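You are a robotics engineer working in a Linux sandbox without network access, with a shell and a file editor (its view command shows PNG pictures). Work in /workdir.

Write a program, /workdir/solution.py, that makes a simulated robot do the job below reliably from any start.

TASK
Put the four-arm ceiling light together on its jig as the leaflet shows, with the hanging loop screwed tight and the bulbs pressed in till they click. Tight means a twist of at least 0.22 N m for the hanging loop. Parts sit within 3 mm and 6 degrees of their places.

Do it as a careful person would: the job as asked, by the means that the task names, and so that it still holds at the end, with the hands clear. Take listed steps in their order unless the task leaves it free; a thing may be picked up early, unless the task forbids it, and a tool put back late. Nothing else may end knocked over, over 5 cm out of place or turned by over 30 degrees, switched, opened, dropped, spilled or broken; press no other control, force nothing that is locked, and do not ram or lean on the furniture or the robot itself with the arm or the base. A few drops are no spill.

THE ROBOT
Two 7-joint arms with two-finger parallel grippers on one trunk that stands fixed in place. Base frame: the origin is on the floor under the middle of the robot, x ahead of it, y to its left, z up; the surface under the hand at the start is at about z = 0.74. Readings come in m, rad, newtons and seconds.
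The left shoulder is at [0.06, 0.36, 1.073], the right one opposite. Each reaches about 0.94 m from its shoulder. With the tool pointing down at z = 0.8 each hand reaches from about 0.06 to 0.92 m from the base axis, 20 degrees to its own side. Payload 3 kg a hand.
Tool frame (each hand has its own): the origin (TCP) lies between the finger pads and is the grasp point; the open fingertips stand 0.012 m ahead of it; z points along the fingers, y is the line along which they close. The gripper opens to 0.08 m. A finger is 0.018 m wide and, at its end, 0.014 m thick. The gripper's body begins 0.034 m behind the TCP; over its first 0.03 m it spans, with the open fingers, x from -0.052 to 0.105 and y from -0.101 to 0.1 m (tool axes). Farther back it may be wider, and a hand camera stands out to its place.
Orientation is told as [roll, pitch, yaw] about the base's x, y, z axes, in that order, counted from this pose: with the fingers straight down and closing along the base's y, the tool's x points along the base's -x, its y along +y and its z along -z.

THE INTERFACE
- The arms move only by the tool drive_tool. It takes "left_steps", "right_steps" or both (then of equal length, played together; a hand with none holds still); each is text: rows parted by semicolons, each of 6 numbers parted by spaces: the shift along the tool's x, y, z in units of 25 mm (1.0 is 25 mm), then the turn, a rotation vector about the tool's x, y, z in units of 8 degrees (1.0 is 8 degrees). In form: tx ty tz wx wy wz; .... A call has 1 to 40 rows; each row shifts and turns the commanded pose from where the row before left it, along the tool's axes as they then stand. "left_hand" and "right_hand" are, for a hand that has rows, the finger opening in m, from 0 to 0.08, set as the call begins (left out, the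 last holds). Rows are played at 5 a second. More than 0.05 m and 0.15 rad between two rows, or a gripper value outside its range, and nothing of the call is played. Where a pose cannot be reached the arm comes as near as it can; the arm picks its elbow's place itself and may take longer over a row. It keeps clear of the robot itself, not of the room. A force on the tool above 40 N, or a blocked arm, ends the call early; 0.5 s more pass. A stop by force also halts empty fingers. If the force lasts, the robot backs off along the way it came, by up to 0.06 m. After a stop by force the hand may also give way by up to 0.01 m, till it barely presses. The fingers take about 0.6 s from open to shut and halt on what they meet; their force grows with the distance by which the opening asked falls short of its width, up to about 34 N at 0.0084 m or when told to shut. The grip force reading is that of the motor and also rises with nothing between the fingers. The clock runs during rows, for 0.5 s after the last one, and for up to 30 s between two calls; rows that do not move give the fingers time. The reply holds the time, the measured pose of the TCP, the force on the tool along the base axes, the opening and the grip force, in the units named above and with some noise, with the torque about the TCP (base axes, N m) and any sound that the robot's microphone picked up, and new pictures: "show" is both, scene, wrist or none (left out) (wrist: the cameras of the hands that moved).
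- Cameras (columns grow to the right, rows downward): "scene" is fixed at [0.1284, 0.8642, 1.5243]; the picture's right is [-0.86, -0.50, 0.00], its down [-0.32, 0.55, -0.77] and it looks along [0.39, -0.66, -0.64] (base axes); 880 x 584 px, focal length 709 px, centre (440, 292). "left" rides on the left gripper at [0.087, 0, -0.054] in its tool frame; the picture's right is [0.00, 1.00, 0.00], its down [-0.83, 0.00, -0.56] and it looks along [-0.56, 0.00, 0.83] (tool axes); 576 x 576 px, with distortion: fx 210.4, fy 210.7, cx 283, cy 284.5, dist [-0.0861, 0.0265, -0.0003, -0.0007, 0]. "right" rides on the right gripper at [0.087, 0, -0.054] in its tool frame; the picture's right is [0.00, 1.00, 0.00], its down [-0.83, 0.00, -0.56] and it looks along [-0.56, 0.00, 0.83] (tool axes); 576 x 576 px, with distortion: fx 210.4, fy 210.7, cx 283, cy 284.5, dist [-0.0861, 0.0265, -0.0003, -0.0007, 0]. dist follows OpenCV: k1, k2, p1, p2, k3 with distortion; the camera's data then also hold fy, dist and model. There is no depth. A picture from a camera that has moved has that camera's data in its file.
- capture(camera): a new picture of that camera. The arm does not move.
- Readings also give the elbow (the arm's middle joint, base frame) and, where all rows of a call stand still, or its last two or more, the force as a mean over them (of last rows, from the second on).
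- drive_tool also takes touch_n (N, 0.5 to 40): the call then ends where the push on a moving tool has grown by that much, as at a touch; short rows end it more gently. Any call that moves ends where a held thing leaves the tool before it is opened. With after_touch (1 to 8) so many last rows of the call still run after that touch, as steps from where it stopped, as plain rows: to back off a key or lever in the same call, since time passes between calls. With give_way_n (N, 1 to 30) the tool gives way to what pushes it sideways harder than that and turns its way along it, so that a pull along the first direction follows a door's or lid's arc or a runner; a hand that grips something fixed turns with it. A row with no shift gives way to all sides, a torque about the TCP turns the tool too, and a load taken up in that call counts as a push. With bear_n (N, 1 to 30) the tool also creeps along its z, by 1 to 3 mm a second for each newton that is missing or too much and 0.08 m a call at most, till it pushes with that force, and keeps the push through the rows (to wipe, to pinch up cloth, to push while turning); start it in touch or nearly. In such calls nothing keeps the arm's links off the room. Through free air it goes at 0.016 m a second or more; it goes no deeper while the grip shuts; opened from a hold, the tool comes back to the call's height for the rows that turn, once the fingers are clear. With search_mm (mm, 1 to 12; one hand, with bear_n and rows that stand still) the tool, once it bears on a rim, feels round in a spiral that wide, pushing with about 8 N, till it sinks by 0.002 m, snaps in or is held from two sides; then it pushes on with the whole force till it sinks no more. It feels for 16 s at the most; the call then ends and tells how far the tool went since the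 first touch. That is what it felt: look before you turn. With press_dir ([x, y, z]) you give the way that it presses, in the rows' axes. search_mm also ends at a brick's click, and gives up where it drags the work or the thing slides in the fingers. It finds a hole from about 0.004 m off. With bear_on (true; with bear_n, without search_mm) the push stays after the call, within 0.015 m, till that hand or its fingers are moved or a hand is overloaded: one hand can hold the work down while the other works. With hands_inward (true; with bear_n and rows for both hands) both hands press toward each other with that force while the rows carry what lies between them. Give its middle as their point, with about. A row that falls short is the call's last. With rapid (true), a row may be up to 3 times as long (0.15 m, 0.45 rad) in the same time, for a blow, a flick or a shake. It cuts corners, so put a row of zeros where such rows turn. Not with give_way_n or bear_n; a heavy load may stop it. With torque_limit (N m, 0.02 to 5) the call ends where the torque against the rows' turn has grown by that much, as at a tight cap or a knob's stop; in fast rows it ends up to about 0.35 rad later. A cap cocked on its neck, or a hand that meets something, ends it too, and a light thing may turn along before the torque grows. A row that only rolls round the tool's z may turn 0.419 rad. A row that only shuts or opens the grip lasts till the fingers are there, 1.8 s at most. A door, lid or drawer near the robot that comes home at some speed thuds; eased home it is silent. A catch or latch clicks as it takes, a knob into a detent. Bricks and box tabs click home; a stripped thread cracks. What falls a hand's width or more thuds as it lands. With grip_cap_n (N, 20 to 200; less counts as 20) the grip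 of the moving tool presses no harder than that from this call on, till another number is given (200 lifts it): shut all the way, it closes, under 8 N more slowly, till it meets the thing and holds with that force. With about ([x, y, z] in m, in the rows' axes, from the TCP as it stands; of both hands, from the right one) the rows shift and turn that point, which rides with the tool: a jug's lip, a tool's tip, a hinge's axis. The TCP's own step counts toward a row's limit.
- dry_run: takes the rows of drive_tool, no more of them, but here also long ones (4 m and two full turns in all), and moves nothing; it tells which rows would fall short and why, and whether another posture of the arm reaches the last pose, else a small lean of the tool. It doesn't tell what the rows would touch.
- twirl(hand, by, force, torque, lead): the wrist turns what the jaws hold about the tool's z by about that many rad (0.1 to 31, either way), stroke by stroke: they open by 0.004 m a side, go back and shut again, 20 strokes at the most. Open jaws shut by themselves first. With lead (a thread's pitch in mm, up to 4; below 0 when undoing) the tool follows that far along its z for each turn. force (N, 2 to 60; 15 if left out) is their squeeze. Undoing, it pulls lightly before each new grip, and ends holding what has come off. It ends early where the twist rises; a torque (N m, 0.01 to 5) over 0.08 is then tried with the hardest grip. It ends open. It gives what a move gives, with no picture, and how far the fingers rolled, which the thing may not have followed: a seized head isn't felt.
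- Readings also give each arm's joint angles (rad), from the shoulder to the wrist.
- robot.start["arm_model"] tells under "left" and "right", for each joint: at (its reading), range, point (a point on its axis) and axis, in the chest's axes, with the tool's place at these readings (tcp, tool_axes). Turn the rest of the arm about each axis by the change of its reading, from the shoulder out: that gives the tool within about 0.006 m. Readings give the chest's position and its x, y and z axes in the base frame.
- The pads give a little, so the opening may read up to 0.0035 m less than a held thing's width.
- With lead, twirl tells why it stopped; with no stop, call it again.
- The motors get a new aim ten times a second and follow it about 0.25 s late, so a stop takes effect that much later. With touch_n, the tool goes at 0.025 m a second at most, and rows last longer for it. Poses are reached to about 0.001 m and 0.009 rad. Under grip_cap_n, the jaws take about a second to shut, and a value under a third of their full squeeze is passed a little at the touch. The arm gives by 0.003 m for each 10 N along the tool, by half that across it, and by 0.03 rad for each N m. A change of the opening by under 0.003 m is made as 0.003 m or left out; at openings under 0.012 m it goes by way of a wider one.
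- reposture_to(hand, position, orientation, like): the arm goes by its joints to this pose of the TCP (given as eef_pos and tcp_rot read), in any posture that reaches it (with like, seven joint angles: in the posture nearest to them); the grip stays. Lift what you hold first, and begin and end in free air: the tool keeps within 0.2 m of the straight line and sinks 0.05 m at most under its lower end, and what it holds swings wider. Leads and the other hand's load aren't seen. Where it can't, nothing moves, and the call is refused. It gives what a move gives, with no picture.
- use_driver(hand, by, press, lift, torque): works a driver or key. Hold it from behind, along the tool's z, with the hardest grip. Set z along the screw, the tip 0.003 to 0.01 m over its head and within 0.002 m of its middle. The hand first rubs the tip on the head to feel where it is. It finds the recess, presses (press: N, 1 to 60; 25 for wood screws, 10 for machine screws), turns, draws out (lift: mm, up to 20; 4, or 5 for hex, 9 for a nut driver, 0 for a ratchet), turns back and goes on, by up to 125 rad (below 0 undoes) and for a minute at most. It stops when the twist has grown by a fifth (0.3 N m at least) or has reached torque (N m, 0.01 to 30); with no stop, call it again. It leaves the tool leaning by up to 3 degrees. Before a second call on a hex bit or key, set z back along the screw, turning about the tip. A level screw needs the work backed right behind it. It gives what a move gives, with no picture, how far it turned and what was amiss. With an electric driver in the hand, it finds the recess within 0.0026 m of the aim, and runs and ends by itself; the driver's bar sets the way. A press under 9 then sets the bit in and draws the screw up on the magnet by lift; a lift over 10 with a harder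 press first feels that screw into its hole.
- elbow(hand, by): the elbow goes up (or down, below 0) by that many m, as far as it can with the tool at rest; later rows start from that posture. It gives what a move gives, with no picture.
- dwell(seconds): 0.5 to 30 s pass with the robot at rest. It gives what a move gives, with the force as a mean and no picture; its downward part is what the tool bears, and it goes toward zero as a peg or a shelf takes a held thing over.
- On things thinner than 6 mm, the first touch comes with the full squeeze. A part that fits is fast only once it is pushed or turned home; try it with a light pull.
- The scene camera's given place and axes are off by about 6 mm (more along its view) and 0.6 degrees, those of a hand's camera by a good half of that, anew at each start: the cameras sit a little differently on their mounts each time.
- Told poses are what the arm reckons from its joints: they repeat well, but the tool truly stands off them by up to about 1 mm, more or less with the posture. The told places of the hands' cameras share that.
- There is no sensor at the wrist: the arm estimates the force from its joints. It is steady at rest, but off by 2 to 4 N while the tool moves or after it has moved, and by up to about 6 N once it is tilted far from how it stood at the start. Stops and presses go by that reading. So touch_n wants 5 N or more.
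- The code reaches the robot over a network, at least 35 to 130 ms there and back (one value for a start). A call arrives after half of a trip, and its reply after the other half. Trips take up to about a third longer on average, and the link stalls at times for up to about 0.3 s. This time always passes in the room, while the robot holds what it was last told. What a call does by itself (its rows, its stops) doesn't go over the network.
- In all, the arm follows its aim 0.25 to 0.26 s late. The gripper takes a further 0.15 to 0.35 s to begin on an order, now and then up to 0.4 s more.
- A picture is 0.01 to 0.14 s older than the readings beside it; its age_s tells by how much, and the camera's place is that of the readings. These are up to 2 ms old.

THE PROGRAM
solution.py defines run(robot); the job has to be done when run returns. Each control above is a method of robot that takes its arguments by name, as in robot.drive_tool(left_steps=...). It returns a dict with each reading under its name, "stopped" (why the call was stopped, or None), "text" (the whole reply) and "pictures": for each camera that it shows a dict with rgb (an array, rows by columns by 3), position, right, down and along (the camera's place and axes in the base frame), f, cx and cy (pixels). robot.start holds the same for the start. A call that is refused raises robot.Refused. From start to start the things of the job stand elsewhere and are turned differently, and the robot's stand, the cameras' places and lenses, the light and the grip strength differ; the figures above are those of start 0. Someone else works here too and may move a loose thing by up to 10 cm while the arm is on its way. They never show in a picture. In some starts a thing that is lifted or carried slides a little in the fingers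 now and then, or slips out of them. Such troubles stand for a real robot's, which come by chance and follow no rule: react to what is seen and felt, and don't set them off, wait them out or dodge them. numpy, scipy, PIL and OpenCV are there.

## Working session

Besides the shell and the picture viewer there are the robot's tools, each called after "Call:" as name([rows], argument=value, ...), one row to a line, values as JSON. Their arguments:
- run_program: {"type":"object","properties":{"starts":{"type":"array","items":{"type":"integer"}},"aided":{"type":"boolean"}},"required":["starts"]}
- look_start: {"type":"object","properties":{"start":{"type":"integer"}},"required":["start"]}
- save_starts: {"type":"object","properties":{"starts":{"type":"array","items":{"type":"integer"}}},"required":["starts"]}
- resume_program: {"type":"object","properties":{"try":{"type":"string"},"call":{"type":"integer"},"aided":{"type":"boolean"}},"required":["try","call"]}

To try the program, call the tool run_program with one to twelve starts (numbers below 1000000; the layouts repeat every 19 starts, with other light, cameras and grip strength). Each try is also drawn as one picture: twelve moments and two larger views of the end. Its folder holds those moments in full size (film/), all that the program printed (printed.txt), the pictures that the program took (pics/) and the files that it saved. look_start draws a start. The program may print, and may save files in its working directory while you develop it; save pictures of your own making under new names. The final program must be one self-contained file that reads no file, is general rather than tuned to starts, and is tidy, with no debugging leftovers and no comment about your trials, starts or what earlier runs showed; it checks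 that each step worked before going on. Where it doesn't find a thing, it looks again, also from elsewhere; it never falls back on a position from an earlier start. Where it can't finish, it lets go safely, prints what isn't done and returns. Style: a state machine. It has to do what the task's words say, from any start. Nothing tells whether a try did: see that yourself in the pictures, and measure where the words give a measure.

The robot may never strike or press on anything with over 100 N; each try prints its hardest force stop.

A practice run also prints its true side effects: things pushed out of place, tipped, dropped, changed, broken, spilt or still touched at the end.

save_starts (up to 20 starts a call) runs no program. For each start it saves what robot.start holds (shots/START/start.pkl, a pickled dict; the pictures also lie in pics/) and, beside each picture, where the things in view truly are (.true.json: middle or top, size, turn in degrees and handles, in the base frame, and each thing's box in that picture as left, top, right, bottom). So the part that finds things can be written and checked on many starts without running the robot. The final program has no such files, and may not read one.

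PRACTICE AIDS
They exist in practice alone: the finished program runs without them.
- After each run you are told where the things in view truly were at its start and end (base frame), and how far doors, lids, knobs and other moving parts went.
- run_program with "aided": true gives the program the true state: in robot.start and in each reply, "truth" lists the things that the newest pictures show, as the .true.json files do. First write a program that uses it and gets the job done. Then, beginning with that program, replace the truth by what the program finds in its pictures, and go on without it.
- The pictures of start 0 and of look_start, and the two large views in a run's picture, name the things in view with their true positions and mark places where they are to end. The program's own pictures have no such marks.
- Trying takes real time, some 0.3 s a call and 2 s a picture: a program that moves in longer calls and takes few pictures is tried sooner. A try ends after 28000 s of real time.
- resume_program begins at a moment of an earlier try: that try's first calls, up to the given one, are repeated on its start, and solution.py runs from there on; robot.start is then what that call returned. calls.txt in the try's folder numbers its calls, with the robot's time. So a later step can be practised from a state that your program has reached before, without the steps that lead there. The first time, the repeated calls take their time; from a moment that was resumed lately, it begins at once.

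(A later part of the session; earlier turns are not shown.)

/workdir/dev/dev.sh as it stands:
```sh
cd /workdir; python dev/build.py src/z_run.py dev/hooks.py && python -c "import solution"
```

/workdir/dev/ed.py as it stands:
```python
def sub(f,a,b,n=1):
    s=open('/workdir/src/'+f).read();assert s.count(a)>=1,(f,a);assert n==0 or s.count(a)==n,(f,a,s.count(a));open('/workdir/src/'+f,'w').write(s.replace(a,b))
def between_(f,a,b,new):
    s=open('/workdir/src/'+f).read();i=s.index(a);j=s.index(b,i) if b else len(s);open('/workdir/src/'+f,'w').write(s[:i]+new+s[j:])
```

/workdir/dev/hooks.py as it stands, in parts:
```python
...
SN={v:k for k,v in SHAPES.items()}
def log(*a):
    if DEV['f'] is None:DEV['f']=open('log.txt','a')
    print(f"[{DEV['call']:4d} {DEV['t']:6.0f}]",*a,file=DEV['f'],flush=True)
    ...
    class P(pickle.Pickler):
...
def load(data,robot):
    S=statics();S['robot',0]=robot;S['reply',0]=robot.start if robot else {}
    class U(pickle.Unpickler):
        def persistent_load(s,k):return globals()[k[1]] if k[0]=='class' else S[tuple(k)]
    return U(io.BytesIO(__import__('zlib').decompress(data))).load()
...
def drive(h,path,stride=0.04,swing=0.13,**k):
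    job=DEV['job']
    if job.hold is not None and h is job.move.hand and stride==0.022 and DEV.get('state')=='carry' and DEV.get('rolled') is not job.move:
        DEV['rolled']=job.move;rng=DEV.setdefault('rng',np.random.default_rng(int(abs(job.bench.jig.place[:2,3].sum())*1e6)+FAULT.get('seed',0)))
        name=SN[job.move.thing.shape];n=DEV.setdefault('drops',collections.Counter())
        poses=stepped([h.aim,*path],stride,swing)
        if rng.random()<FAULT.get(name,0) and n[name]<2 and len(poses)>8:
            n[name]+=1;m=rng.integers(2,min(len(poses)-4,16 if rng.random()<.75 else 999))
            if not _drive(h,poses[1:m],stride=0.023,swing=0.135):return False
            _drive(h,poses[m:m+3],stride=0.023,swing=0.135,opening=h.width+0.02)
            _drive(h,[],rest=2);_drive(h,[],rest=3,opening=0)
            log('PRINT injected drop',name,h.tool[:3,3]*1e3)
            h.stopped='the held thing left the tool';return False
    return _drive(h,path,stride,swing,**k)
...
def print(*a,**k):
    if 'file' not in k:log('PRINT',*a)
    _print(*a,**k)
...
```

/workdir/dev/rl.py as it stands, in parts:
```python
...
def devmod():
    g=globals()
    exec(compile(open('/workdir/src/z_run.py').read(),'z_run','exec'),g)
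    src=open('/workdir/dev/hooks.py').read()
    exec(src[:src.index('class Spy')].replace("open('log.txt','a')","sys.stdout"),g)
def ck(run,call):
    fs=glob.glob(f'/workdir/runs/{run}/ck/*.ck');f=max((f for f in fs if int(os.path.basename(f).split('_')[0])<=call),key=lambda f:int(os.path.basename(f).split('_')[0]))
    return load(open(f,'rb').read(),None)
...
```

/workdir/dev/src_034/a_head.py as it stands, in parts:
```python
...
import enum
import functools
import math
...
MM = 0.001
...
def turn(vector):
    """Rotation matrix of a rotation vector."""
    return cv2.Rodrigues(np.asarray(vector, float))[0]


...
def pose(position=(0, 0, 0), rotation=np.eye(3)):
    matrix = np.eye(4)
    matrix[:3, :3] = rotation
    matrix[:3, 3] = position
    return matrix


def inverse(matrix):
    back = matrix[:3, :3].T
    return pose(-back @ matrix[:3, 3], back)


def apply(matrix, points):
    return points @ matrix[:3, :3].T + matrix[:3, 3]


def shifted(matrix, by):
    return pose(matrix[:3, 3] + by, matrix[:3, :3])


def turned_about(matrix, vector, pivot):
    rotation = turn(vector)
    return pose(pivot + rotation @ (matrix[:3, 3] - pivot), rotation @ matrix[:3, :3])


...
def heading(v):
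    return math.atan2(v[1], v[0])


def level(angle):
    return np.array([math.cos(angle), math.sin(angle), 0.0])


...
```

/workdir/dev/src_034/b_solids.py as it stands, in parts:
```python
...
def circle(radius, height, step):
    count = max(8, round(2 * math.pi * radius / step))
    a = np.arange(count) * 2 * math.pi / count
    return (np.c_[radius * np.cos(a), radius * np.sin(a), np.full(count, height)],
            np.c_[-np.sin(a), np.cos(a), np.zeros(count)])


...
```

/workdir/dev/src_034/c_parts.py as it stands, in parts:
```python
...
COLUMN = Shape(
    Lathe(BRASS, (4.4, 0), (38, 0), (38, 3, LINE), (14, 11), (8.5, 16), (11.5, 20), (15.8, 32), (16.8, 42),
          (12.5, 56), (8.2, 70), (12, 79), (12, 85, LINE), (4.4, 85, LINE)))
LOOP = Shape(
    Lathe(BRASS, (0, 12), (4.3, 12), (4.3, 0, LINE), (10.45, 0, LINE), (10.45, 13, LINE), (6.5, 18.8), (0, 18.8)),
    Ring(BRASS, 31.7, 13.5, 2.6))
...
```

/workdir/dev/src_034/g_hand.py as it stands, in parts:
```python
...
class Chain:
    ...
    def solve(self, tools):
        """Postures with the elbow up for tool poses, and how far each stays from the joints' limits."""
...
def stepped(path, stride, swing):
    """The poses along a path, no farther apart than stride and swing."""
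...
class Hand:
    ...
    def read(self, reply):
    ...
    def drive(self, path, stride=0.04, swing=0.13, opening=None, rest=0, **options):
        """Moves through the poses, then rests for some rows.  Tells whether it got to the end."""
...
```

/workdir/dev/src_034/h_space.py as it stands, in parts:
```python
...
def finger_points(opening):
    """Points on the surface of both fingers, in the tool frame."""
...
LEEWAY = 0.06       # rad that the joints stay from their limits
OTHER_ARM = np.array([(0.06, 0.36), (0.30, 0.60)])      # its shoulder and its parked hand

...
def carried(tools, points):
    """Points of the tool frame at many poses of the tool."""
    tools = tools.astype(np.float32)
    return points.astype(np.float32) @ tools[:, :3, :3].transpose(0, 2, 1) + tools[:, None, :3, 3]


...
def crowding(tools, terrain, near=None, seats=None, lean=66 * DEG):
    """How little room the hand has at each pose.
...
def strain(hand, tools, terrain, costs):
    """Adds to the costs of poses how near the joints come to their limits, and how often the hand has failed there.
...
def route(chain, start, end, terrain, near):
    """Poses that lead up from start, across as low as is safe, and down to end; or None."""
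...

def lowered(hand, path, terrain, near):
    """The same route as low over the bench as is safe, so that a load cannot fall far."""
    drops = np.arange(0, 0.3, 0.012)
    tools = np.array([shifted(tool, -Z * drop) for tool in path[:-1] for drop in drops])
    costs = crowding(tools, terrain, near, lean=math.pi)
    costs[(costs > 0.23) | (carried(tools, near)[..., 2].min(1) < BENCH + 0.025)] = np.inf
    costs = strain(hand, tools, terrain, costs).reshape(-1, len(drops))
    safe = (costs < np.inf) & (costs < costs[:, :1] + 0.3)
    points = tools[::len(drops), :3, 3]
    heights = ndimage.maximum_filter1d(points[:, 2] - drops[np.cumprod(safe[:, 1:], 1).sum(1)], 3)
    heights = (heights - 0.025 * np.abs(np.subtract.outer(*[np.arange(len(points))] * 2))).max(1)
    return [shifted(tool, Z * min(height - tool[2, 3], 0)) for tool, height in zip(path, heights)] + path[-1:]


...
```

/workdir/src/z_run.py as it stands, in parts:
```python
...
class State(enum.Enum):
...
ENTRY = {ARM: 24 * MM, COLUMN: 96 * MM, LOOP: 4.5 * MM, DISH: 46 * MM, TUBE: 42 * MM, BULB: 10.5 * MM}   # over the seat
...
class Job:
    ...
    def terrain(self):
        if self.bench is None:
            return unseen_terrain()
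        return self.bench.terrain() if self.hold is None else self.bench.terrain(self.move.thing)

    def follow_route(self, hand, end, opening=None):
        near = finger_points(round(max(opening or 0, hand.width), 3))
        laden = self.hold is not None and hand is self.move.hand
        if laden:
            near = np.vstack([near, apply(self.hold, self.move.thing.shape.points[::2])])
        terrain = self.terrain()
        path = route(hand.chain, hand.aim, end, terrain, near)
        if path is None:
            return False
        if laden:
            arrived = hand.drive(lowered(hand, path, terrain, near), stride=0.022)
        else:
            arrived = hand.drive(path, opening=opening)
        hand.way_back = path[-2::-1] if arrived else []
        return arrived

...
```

```bash
cd /workdir; cat > /tmp/e.py <<'EOF'
exec(open('/workdir/dev/ed.py').read())
sub('h_space.py','''def lowered(hand, path, terrain, near):''','''def skirting(hand, path, terrain, near, load, centre):
    """The same route bent round the near side of the light, so that a load cannot fall into it; if there is such a way.

    load: its middle, in the tool frame."""
    fine = np.array(stepped(path[:-1], 4 * MM, 0.02))
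    loads = carried(fine, load[None])[:, 0]
    x, y = (loads - centre)[:, :2].T
    radii, bearings = np.hypot(x, y), np.arctan2(y, -x)[[0, -1]]
    if radii.min() > min(radii[0], radii[-1], SKIRT - 0.03) - 0.01:
        return path
    way = 1 if bearings[1] > bearings[0] else -1
    tangents = bearings + [way, -way] * np.maximum(np.arccos(np.minimum(SKIRT / radii[[0, -1]], 1)), 0.4)
    corners = np.array([loads[0], *[centre + SKIRT * level(math.pi - a) for a in np.arange(*tangents, way * 0.2)], loads[-1]])
    gone = np.r_[0, np.cumsum(np.linalg.norm(np.diff(corners[:, :2], axis=0), axis=1))]
    tools, shoulder = [], hand.chain.points[0]
    for share in np.linspace(0, 1, max(len(path), math.ceil(gone[-1] / 0.022))):
        k = round(share * (len(fine) - 1))
        spot = np.r_[[np.interp(share * gone[-1], gone, axis) for axis in corners.T[:2]], loads[k, 2]]
        swing = heading(spot - shoulder) - heading(loads[k] - shoulder)
        tools.append(shifted(turned_about(fine[k], Z * swing, loads[k]), spot - loads[k]))
    for rise in (0, 0.035, 0.07):
        raised = np.array([shifted(tool, Z * rise) for tool in tools])
        if strain(hand, raised, terrain, crowding(raised, terrain, near, lean=math.pi))[1:-1].max() < 1.5:
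            return [*raised, path[-1]]
    return path


def lowered(hand, path, terrain, near):''')
sub('h_space.py','''OTHER_ARM = ''','''SKIRT = 0.17        # how far a load keeps from the middle of the light on its way
OTHER_ARM = ''')
sub('z_run.py','''        if laden:
            arrived = hand.drive(lowered''','''        if laden:
            path = skirting(hand, path, terrain, near, apply(self.hold, self.move.thing.shape.middle), self.bench.jig.middle)
            arrived = hand.drive(lowered''')
EOF
python /tmp/e.py; grep -n "^def " src/a_head.py | tr '\n' ' '; cat > dev/t41.py <<'EOF'
exec(open('/workdir/dev/rl.py').read())
import re
runs=[os.path.basename(r) for p in sys.argv[1:] for r in sorted(glob.glob(f'/workdir/runs/{p}'))]
tot=collections.Counter();P=[]
for run in runs:
    lines=open(f'/workdir/runs/{run}/log.txt').read().split('\n')
    for l in lines:
        if not l.endswith('] CARRY'):continue
        job,state,_=ck(run,int(l[1:5]))
        if state is not State.CARRY:continue
        m=job.move;h=m.hand;sh=m.thing.shape
        end=shifted(m.goal@inverse(job.hold),Z*(ENTRY[sh]+.018 if m.seat else .03))
        near=np.vstack([finger_points(round(h.width,3)),apply(job.hold,sh.points[::2])]);T=job.terrain()
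        path=route(h.chain,h.aim,end,T,near)
        if path is None:tot['none']+=1;continue
        ld=apply(job.hold,sh.middle);c=job.bench.jig.middle;t=time.process_time()
        new=skirting(h,path,T,near,ld,c);t=time.process_time()-t
        def ex(p):
            q=np.array([apply(x,ld) for x in stepped([h.aim,*lowered(h,p,T,near)],.022,.13)])-c;return q,int((np.hypot(q[:,0],q[:,1])<.09).sum()),len(q)
        (q0,e0,n0),(q1,e1,n1)=ex(path),ex(new)
        a,lw=h.chain.solve(np.array(new));jump=np.abs(np.diff(a[:-1],axis=0)).max()
        if sh not in (COLUMN,LOOP):
            tot['moves']+=1;tot['bent']+=new is not path;tot['e0']+=e0;tot['e1']+=e1;tot['n0']+=n0;tot['n1']+=n1
            if e1>2 or new is not path and jump>.35:print(run,l[1:5],SN[sh],h.side,'bent' if new is not path else 'KEPT',e0,e1,n0,n1,(q0[0,:2]*1e3).round(),(q0[-1,:2]*1e3).round(),'jump %.2f lw %.2f cpu %.1f'%(jump,lw.min(),t),flush=True)
        if new is not path:P.append(q1)
print(dict(tot))
im=np.full((900,900,3),255,np.uint8);cv2.circle(im,(450,450),115,(0,0,0),2)
for q in P:cv2.polylines(im,[np.int32(450-q[:,[1,0]]*1e3)],False,tuple(int(x) for x in np.random.randint(0,220,3)),1,cv2.LINE_AA)
Image.fromarray(im).save(f'/workdir/dev/m{os.getpid()%1}.png')
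EOF
nproc; (python dev/t41.py '034_start5*' '034_start6[0-4]' > dev/o1 2>&1 & python dev/t41.py '034_start6[5-9]' '034_start7*' > dev/o2 2>&1; wait); cat dev/o1 dev/o2
```

```text
34:def unit(v): 38:def turn(vector): 43:def turn_vector(rotation): 47:def pose(position=(0, 0, 0), rotation=np.eye(3)): 54:def inverse(matrix): 59:def apply(matrix, points): 63:def shifted(matrix, by): 67:def turned_about(matrix, vector, pivot): 72:def angle_between(a, b): 76:def turn_onto(a, b): 81:def wrap(angle): 85:def heading(v): 89:def level(angle): 93:def tool_rotation(yaw=0.0, pitch=0.0, roll=0.0): 97:def yaw_of(tool): 101:def apart(a, b): 2
034_start57   66 ARM left bent 21 7 38 45 [ 88. 211.] [-50. -50.] jump 0.11 lw 0.66 cpu 0.0
034_start57   81 ARM left KEPT 11 11 46 46 [-231.  201.] [-50.  50.] jump 0.06 lw 0.65 cpu 0.0
034_start57   97 ARM left KEPT 26 26 39 39 [-114.   90.] [50. 50.] jump 0.03 lw 0.69 cpu 0.0
034_start57  113 ARM left KEPT 22 22 95 95 [-89. 431.] [ 50. -50.] jump 0.03 lw 0.34 cpu 0.0
034_start58  113 ARM right KEPT 10 10 35 35 [-206.   98.] [-50.  50.] jump 0.07 lw 0.84 cpu 0.0
034_start58  132 ARM left bent 19 7 33 46 [ 21. 210.] [-50. -50.] jump 0.09 lw 0.77 cpu 0.0
034_start58  153 ARM right bent 48 8 58 70 [-70. 106.] [ 50. -50.] jump 0.15 lw 0.22 cpu 0.1
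034_start58  173 ARM left KEPT 12 12 63 63 [-40. 374.] [50. 50.] jump 0.05 lw 0.60 cpu 0.0
034_start60   76 TUBE right KEPT 13 13 45 45 [ 65. -12.] [-170.  359.] jump 0.06 lw 0.75 cpu 0.0
034_start60   91 TUBE right bent 14 6 41 47 [-71. -32.] [-130.  279.] jump 0.05 lw 0.44 cpu 0.0
034_start60  104 ARM right KEPT 21 21 77 77 [-61. 372.] [-50.  50.] jump 0.07 lw 0.56 cpu 0.0
034_start60  120 ARM right KEPT 28 28 62 62 [-96. 186.] [50. 50.] jump 0.06 lw 0.75 cpu 0.0
034_start60  136 ARM right bent 41 7 54 67 [ 40. 156.] [ 50. -50.] jump 0.09 lw 0.69 cpu 0.1
034_start60  153 ARM right KEPT 16 16 62 62 [-152.   61.] [-50. -50.] jump 0.05 lw 0.43 cpu 0.0
034_start61   97 ARM left KEPT 4 4 26 26 [-200.  136.] [-50.  50.] jump 0.04 lw 0.55 cpu 0.0
034_start61  112 ARM left bent 26 9 77 86 [-53. 264.] [ 50. -50.] jump 0.11 lw 0.32 cpu 0.1
034_start61  129 ARM left bent 23 8 67 74 [177. 320.] [-50. -50.] jump 0.08 lw 0.59 cpu 0.1
034_start61  145 ARM left KEPT 9 9 50 50 [-63. 384.] [50. 50.] jump 0.02 lw 0.76 cpu 0.0
034_start62   87 ARM left bent 18 7 53 54 [ 42. 457.] [-50. -50.] jump 0.09 lw 0.65 cpu 0.0
034_start62  104 ARM left KEPT 14 14 47 47 [ 36. 271.] [-50.  50.] jump 0.08 lw 0.69 cpu 0.0
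034_start62  120 ARM left KEPT 18 18 53 53 [ -9. 143.] [50. 50.] jump 0.08 lw 0.71 cpu 0.0
034_start62  141 ARM right bent 23 8 54 61 [-223.  177.] [ 50. -50.] jump 0.06 lw 0.73 cpu 0.0
034_start64   89 ARM right bent 25 8 54 60 [-164.  262.] [ 50. -50.] jump 0.14 lw 0.42 cpu 0.0
034_start64  105 ARM right KEPT 7 7 25 25 [-151.   76.] [-50.  50.] jump 0.10 lw 0.67 cpu 0.0
034_start64  123 ARM left KEPT 7 7 29 29 [ 13. 187.] [50. 50.] jump 0.06 lw 0.67 cpu 0.0
034_start64  139 ARM left bent 30 9 91 91 [229. 354.] [-50. -50.] jump 0.07 lw 0.43 cpu 0.1
{'moves': 127, 'bent': 53, 'e0': 1000, 'e1': 302, 'n0': 6287, 'n1': 6488}
034_start65   48 DISH right bent 18 3 45 41 [ 20. -83.] [-330.  188.] jump 0.06 lw 0.62 cpu 0.1
034_start65   93 ARM left bent 23 9 58 61 [-133.  337.] [-50. -50.] jump 0.06 lw 0.74 cpu 0.1
034_start65  109 ARM left KEPT 6 6 24 24 [-190.   -4.] [-50.  50.] jump 0.02 lw 0.53 cpu 0.0
034_start65  124 ARM left KEPT 12 12 57 57 [ 31. 258.] [50. 50.] jump 0.08 lw 0.53 cpu 0.0
034_start65  145 ARM right bent 17 8 33 59 [-138.  213.] [ 50. -50.] jump 0.13 lw 0.45 cpu 0.0
034_start66  103 ARM left bent 23 8 64 65 [198. 332.] [-50. -50.] jump 0.13 lw 0.42 cpu 0.1
034_start66  120 ARM left KEPT 40 40 78 78 [-249.  199.] [ 50. -50.] jump 0.04 lw 0.32 cpu 0.2
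034_start66  137 ARM left KEPT 10 10 56 56 [-87. 316.] [50. 50.] jump 0.03 lw 0.73 cpu 0.0
034_start66  154 ARM left KEPT 12 12 40 40 [ -4. 275.] [-50.  50.] jump 0.06 lw 0.59 cpu 0.0
034_start66  430 TUBE right KEPT 19 19 49 49 [ -10. -159.] [81. 81.] jump 0.03 lw 0.34 cpu 0.1
034_start67   92 ARM left bent 34 8 61 65 [ 77. 205.] [-50. -50.] jump 0.08 lw 0.63 cpu 0.0
034_start67  110 ARM left KEPT 11 11 36 36 [ -4. 276.] [-50.  50.] jump 0.06 lw 0.70 cpu 0.0
034_start67  126 ARM left KEPT 11 11 73 73 [ 15. 423.] [50. 50.] jump 0.04 lw 0.63 cpu 0.0
034_start67  148 ARM right bent 21 8 32 59 [-100.  130.] [ 50. -50.] jump 0.13 lw 0.68 cpu 0.0
034_start69   80 ARM left KEPT 26 26 65 65 [-108.  153.] [50. 50.] jump 0.05 lw 0.75 cpu 0.0
034_start69   97 ARM left bent 27 9 72 73 [-49. 352.] [-50. -50.] jump 0.06 lw 0.50 cpu 0.1
034_start69  114 ARM left KEPT 14 14 69 69 [ 63. 298.] [-50.  50.] jump 0.08 lw 0.59 cpu 0.0
034_start69  135 ARM right bent 32 9 53 61 [-183.   14.] [ 50. -50.] jump 0.05 lw 0.57 cpu 0.1
034_start70  102 ARM left KEPT 6 6 49 49 [ 33. 438.] [50. 50.] jump 0.07 lw 0.77 cpu 0.0
034_start70  118 ARM left bent 18 7 33 40 [-19. 220.] [-50. -50.] jump 0.08 lw 0.72 cpu 0.0
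034_start70  134 ARM left KEPT 6 6 43 43 [-87. 364.] [-50.  50.] jump 0.02 lw 0.58 cpu 0.0
034_start70  150 ARM left KEPT 43 43 66 66 [-207.   45.] [ 50. -50.] jump 0.05 lw 0.49 cpu 0.2
034_start71   99 TUBE right KEPT 14 14 70 70 [-57.  12.] [-190. -270.] jump 0.06 lw 0.48 cpu 0.0
034_start71  157 ARM right KEPT 4 4 34 34 [-190.  289.] [-50.  50.] jump 0.05 lw 0.77 cpu 0.0
034_start71  176 ARM left bent 25 8 50 58 [ 18. 249.] [-50. -50.] jump 0.05 lw 0.60 cpu 0.0
034_start71  212 ARM right KEPT 25 25 50 50 [-166.   75.] [50. 50.] jump 0.03 lw 0.57 cpu 0.0
034_start71  232 ARM left KEPT 27 27 68 68 [ 71. 178.] [ 50. -50.] jump 0.04 lw 0.32 cpu 0.0
034_start71  507 TUBE right KEPT 10 10 61 61 [ -50. -289.] [81. 81.] jump 0.04 lw 0.63 cpu 0.1
{'moves': 131, 'bent': 52, 'e0': 1077, 'e1': 375, 'n0': 6806, 'n1': 7023}
```

```bash
cd /workdir; cat > /tmp/e.py <<'EOF'
exec(open('/workdir/dev/ed.py').read())
between_('h_space.py','def skirting(','def lowered(','''def skirting(hand, path, terrain, near, centre):
    """The same route bent round the near side of the light, where there is room, so that a load cannot fall into it."""
    fine = np.array(stepped(path[:-1], 4 * MM, 0.02))
    points = fine[:, :3, 3]
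    x, y = (points - centre)[:, :2].T
    radii, bearings = np.hypot(x, y), np.arctan2(y, -x)[[0, -1]]
    if radii.min() > min(radii[0], radii[-1], SKIRT - 0.03) - 0.01:
        return path
    way, shoulder = 1 if bearings[1] > bearings[0] else -1, hand.chain.points[0]
    for skirt, rise in itertools.product((SKIRT, SKIRT - 0.04), (0, 0.035, 0.07)):
        tangents = bearings + [way, -way] * np.maximum(np.arccos(np.minimum(skirt / radii[[0, -1]], 1)), 0.4)
        arc = [centre + skirt * level(math.pi - bearing) for bearing in np.arange(*tangents, way * 0.2)]
        corners = np.array([points[0], *arc, points[-1]])[:, :2]
        gone = np.r_[0, np.cumsum(np.linalg.norm(np.diff(corners, axis=0), axis=1))]
        tools = []
        for share in np.linspace(0, 1, max(len(path), math.ceil(gone[-1] / 0.022))):
            k = round(share * (len(fine) - 1))
            spot = np.r_[[np.interp(share * gone[-1], gone, axis) for axis in corners.T], points[k, 2] + rise]
            tools.append(pose(spot, turn(Z * (heading(spot - shoulder) - heading(points[k] - shoulder))) @ fine[k, :3, :3]))
        tools = np.array(tools)
        if strain(hand, tools, terrain, crowding(tools, terrain, near, lean=math.pi))[1:-1].max() < 1.5:
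            return [*tools, path[-1]]
    return path


''')
sub('z_run.py','''apply(self.hold, self.move.thing.shape.middle), self.bench.jig.middle)''','''self.bench.jig.middle)''')
EOF
python /tmp/e.py; sed -n 1,32p src/a_head.py | grep import; sed -i 's/ld=apply(job.hold,sh.middle)/ld=np.zeros(3)/; s/skirting(h,path,T,near,ld,c)/skirting(h,path,T,near,c)/' dev/t41.py; grep -q itertools src/a_head.py || sed -i 's/^import functools$/import functools\nimport itertools/' src/a_head.py
(python dev/t41.py '034_start5*' '034_start6[0-4]' '035_start7[0-7]' > dev/o1 2>&1 & python dev/t41.py '034_start6[5-9]' '034_start7*' '035_start7[89]' '035_start8*' > dev/o2 2>&1; wait); cat dev/o1 dev/o2
```

```text
import collections
import enum
import functools
import math
import cv2
import numpy as np
from scipy import ndimage
from scipy.optimize import least_squares
from scipy.spatial import ConvexHull, cKDTree
from scipy.spatial.transform import Rotation
034_start60   76 TUBE right KEPT 13 13 45 45 [ 65. -12.] [-170.  359.] jump 0.06 lw 0.75 cpu 0.0
034_start60   91 TUBE right bent 14 6 41 47 [-71. -32.] [-131.  279.] jump 0.05 lw 0.44 cpu 0.1
035_start73   77 TUBE right KEPT 10 10 49 49 [-73. -32.] [-189.  -20.] jump 0.08 lw 0.42 cpu 0.0
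{'moves': 239, 'bent': 105, 'e0': 1622, 'e1': 29, 'n0': 11969, 'n1': 12305}
034_start65   48 DISH right bent 18 3 45 41 [ 20. -84.] [-330.  188.] jump 0.06 lw 0.62 cpu 0.1
034_start71   99 TUBE right KEPT 17 17 70 70 [-57.  12.] [-190. -270.] jump 0.06 lw 0.48 cpu 0.0
035_start79   81 TUBE right KEPT 13 13 45 45 [ 65. -13.] [-170.  361.] jump 0.06 lw 0.75 cpu 0.0
035_start79   96 TUBE right bent 14 6 41 47 [-71. -33.] [-130.  281.] jump 0.05 lw 0.44 cpu 0.1
035_start79  110 TUBE right bent 17 3 39 35 [ 14. -74.] [-210.  -39.] jump 0.04 lw 0.40 cpu 0.0
{'moves': 286, 'bent': 121, 'e0': 1904, 'e1': 44, 'n0': 14718, 'n1': 15056}
```

```bash
cd /workdir; sed -i 's/16 if rng.random()<.75 else 999/16 if rng.random()<FAULT.get("early",.75) else 999/' dev/hooks.py; echo "dict(ARM=.2,COLUMN=.4,LOOP=.5,DISH=.2,TUBE=.2,BULB=.2,seed=36,early=.2)" > dev/faults.txt; sh dev/dev.sh
```

```text
2701 lines
```

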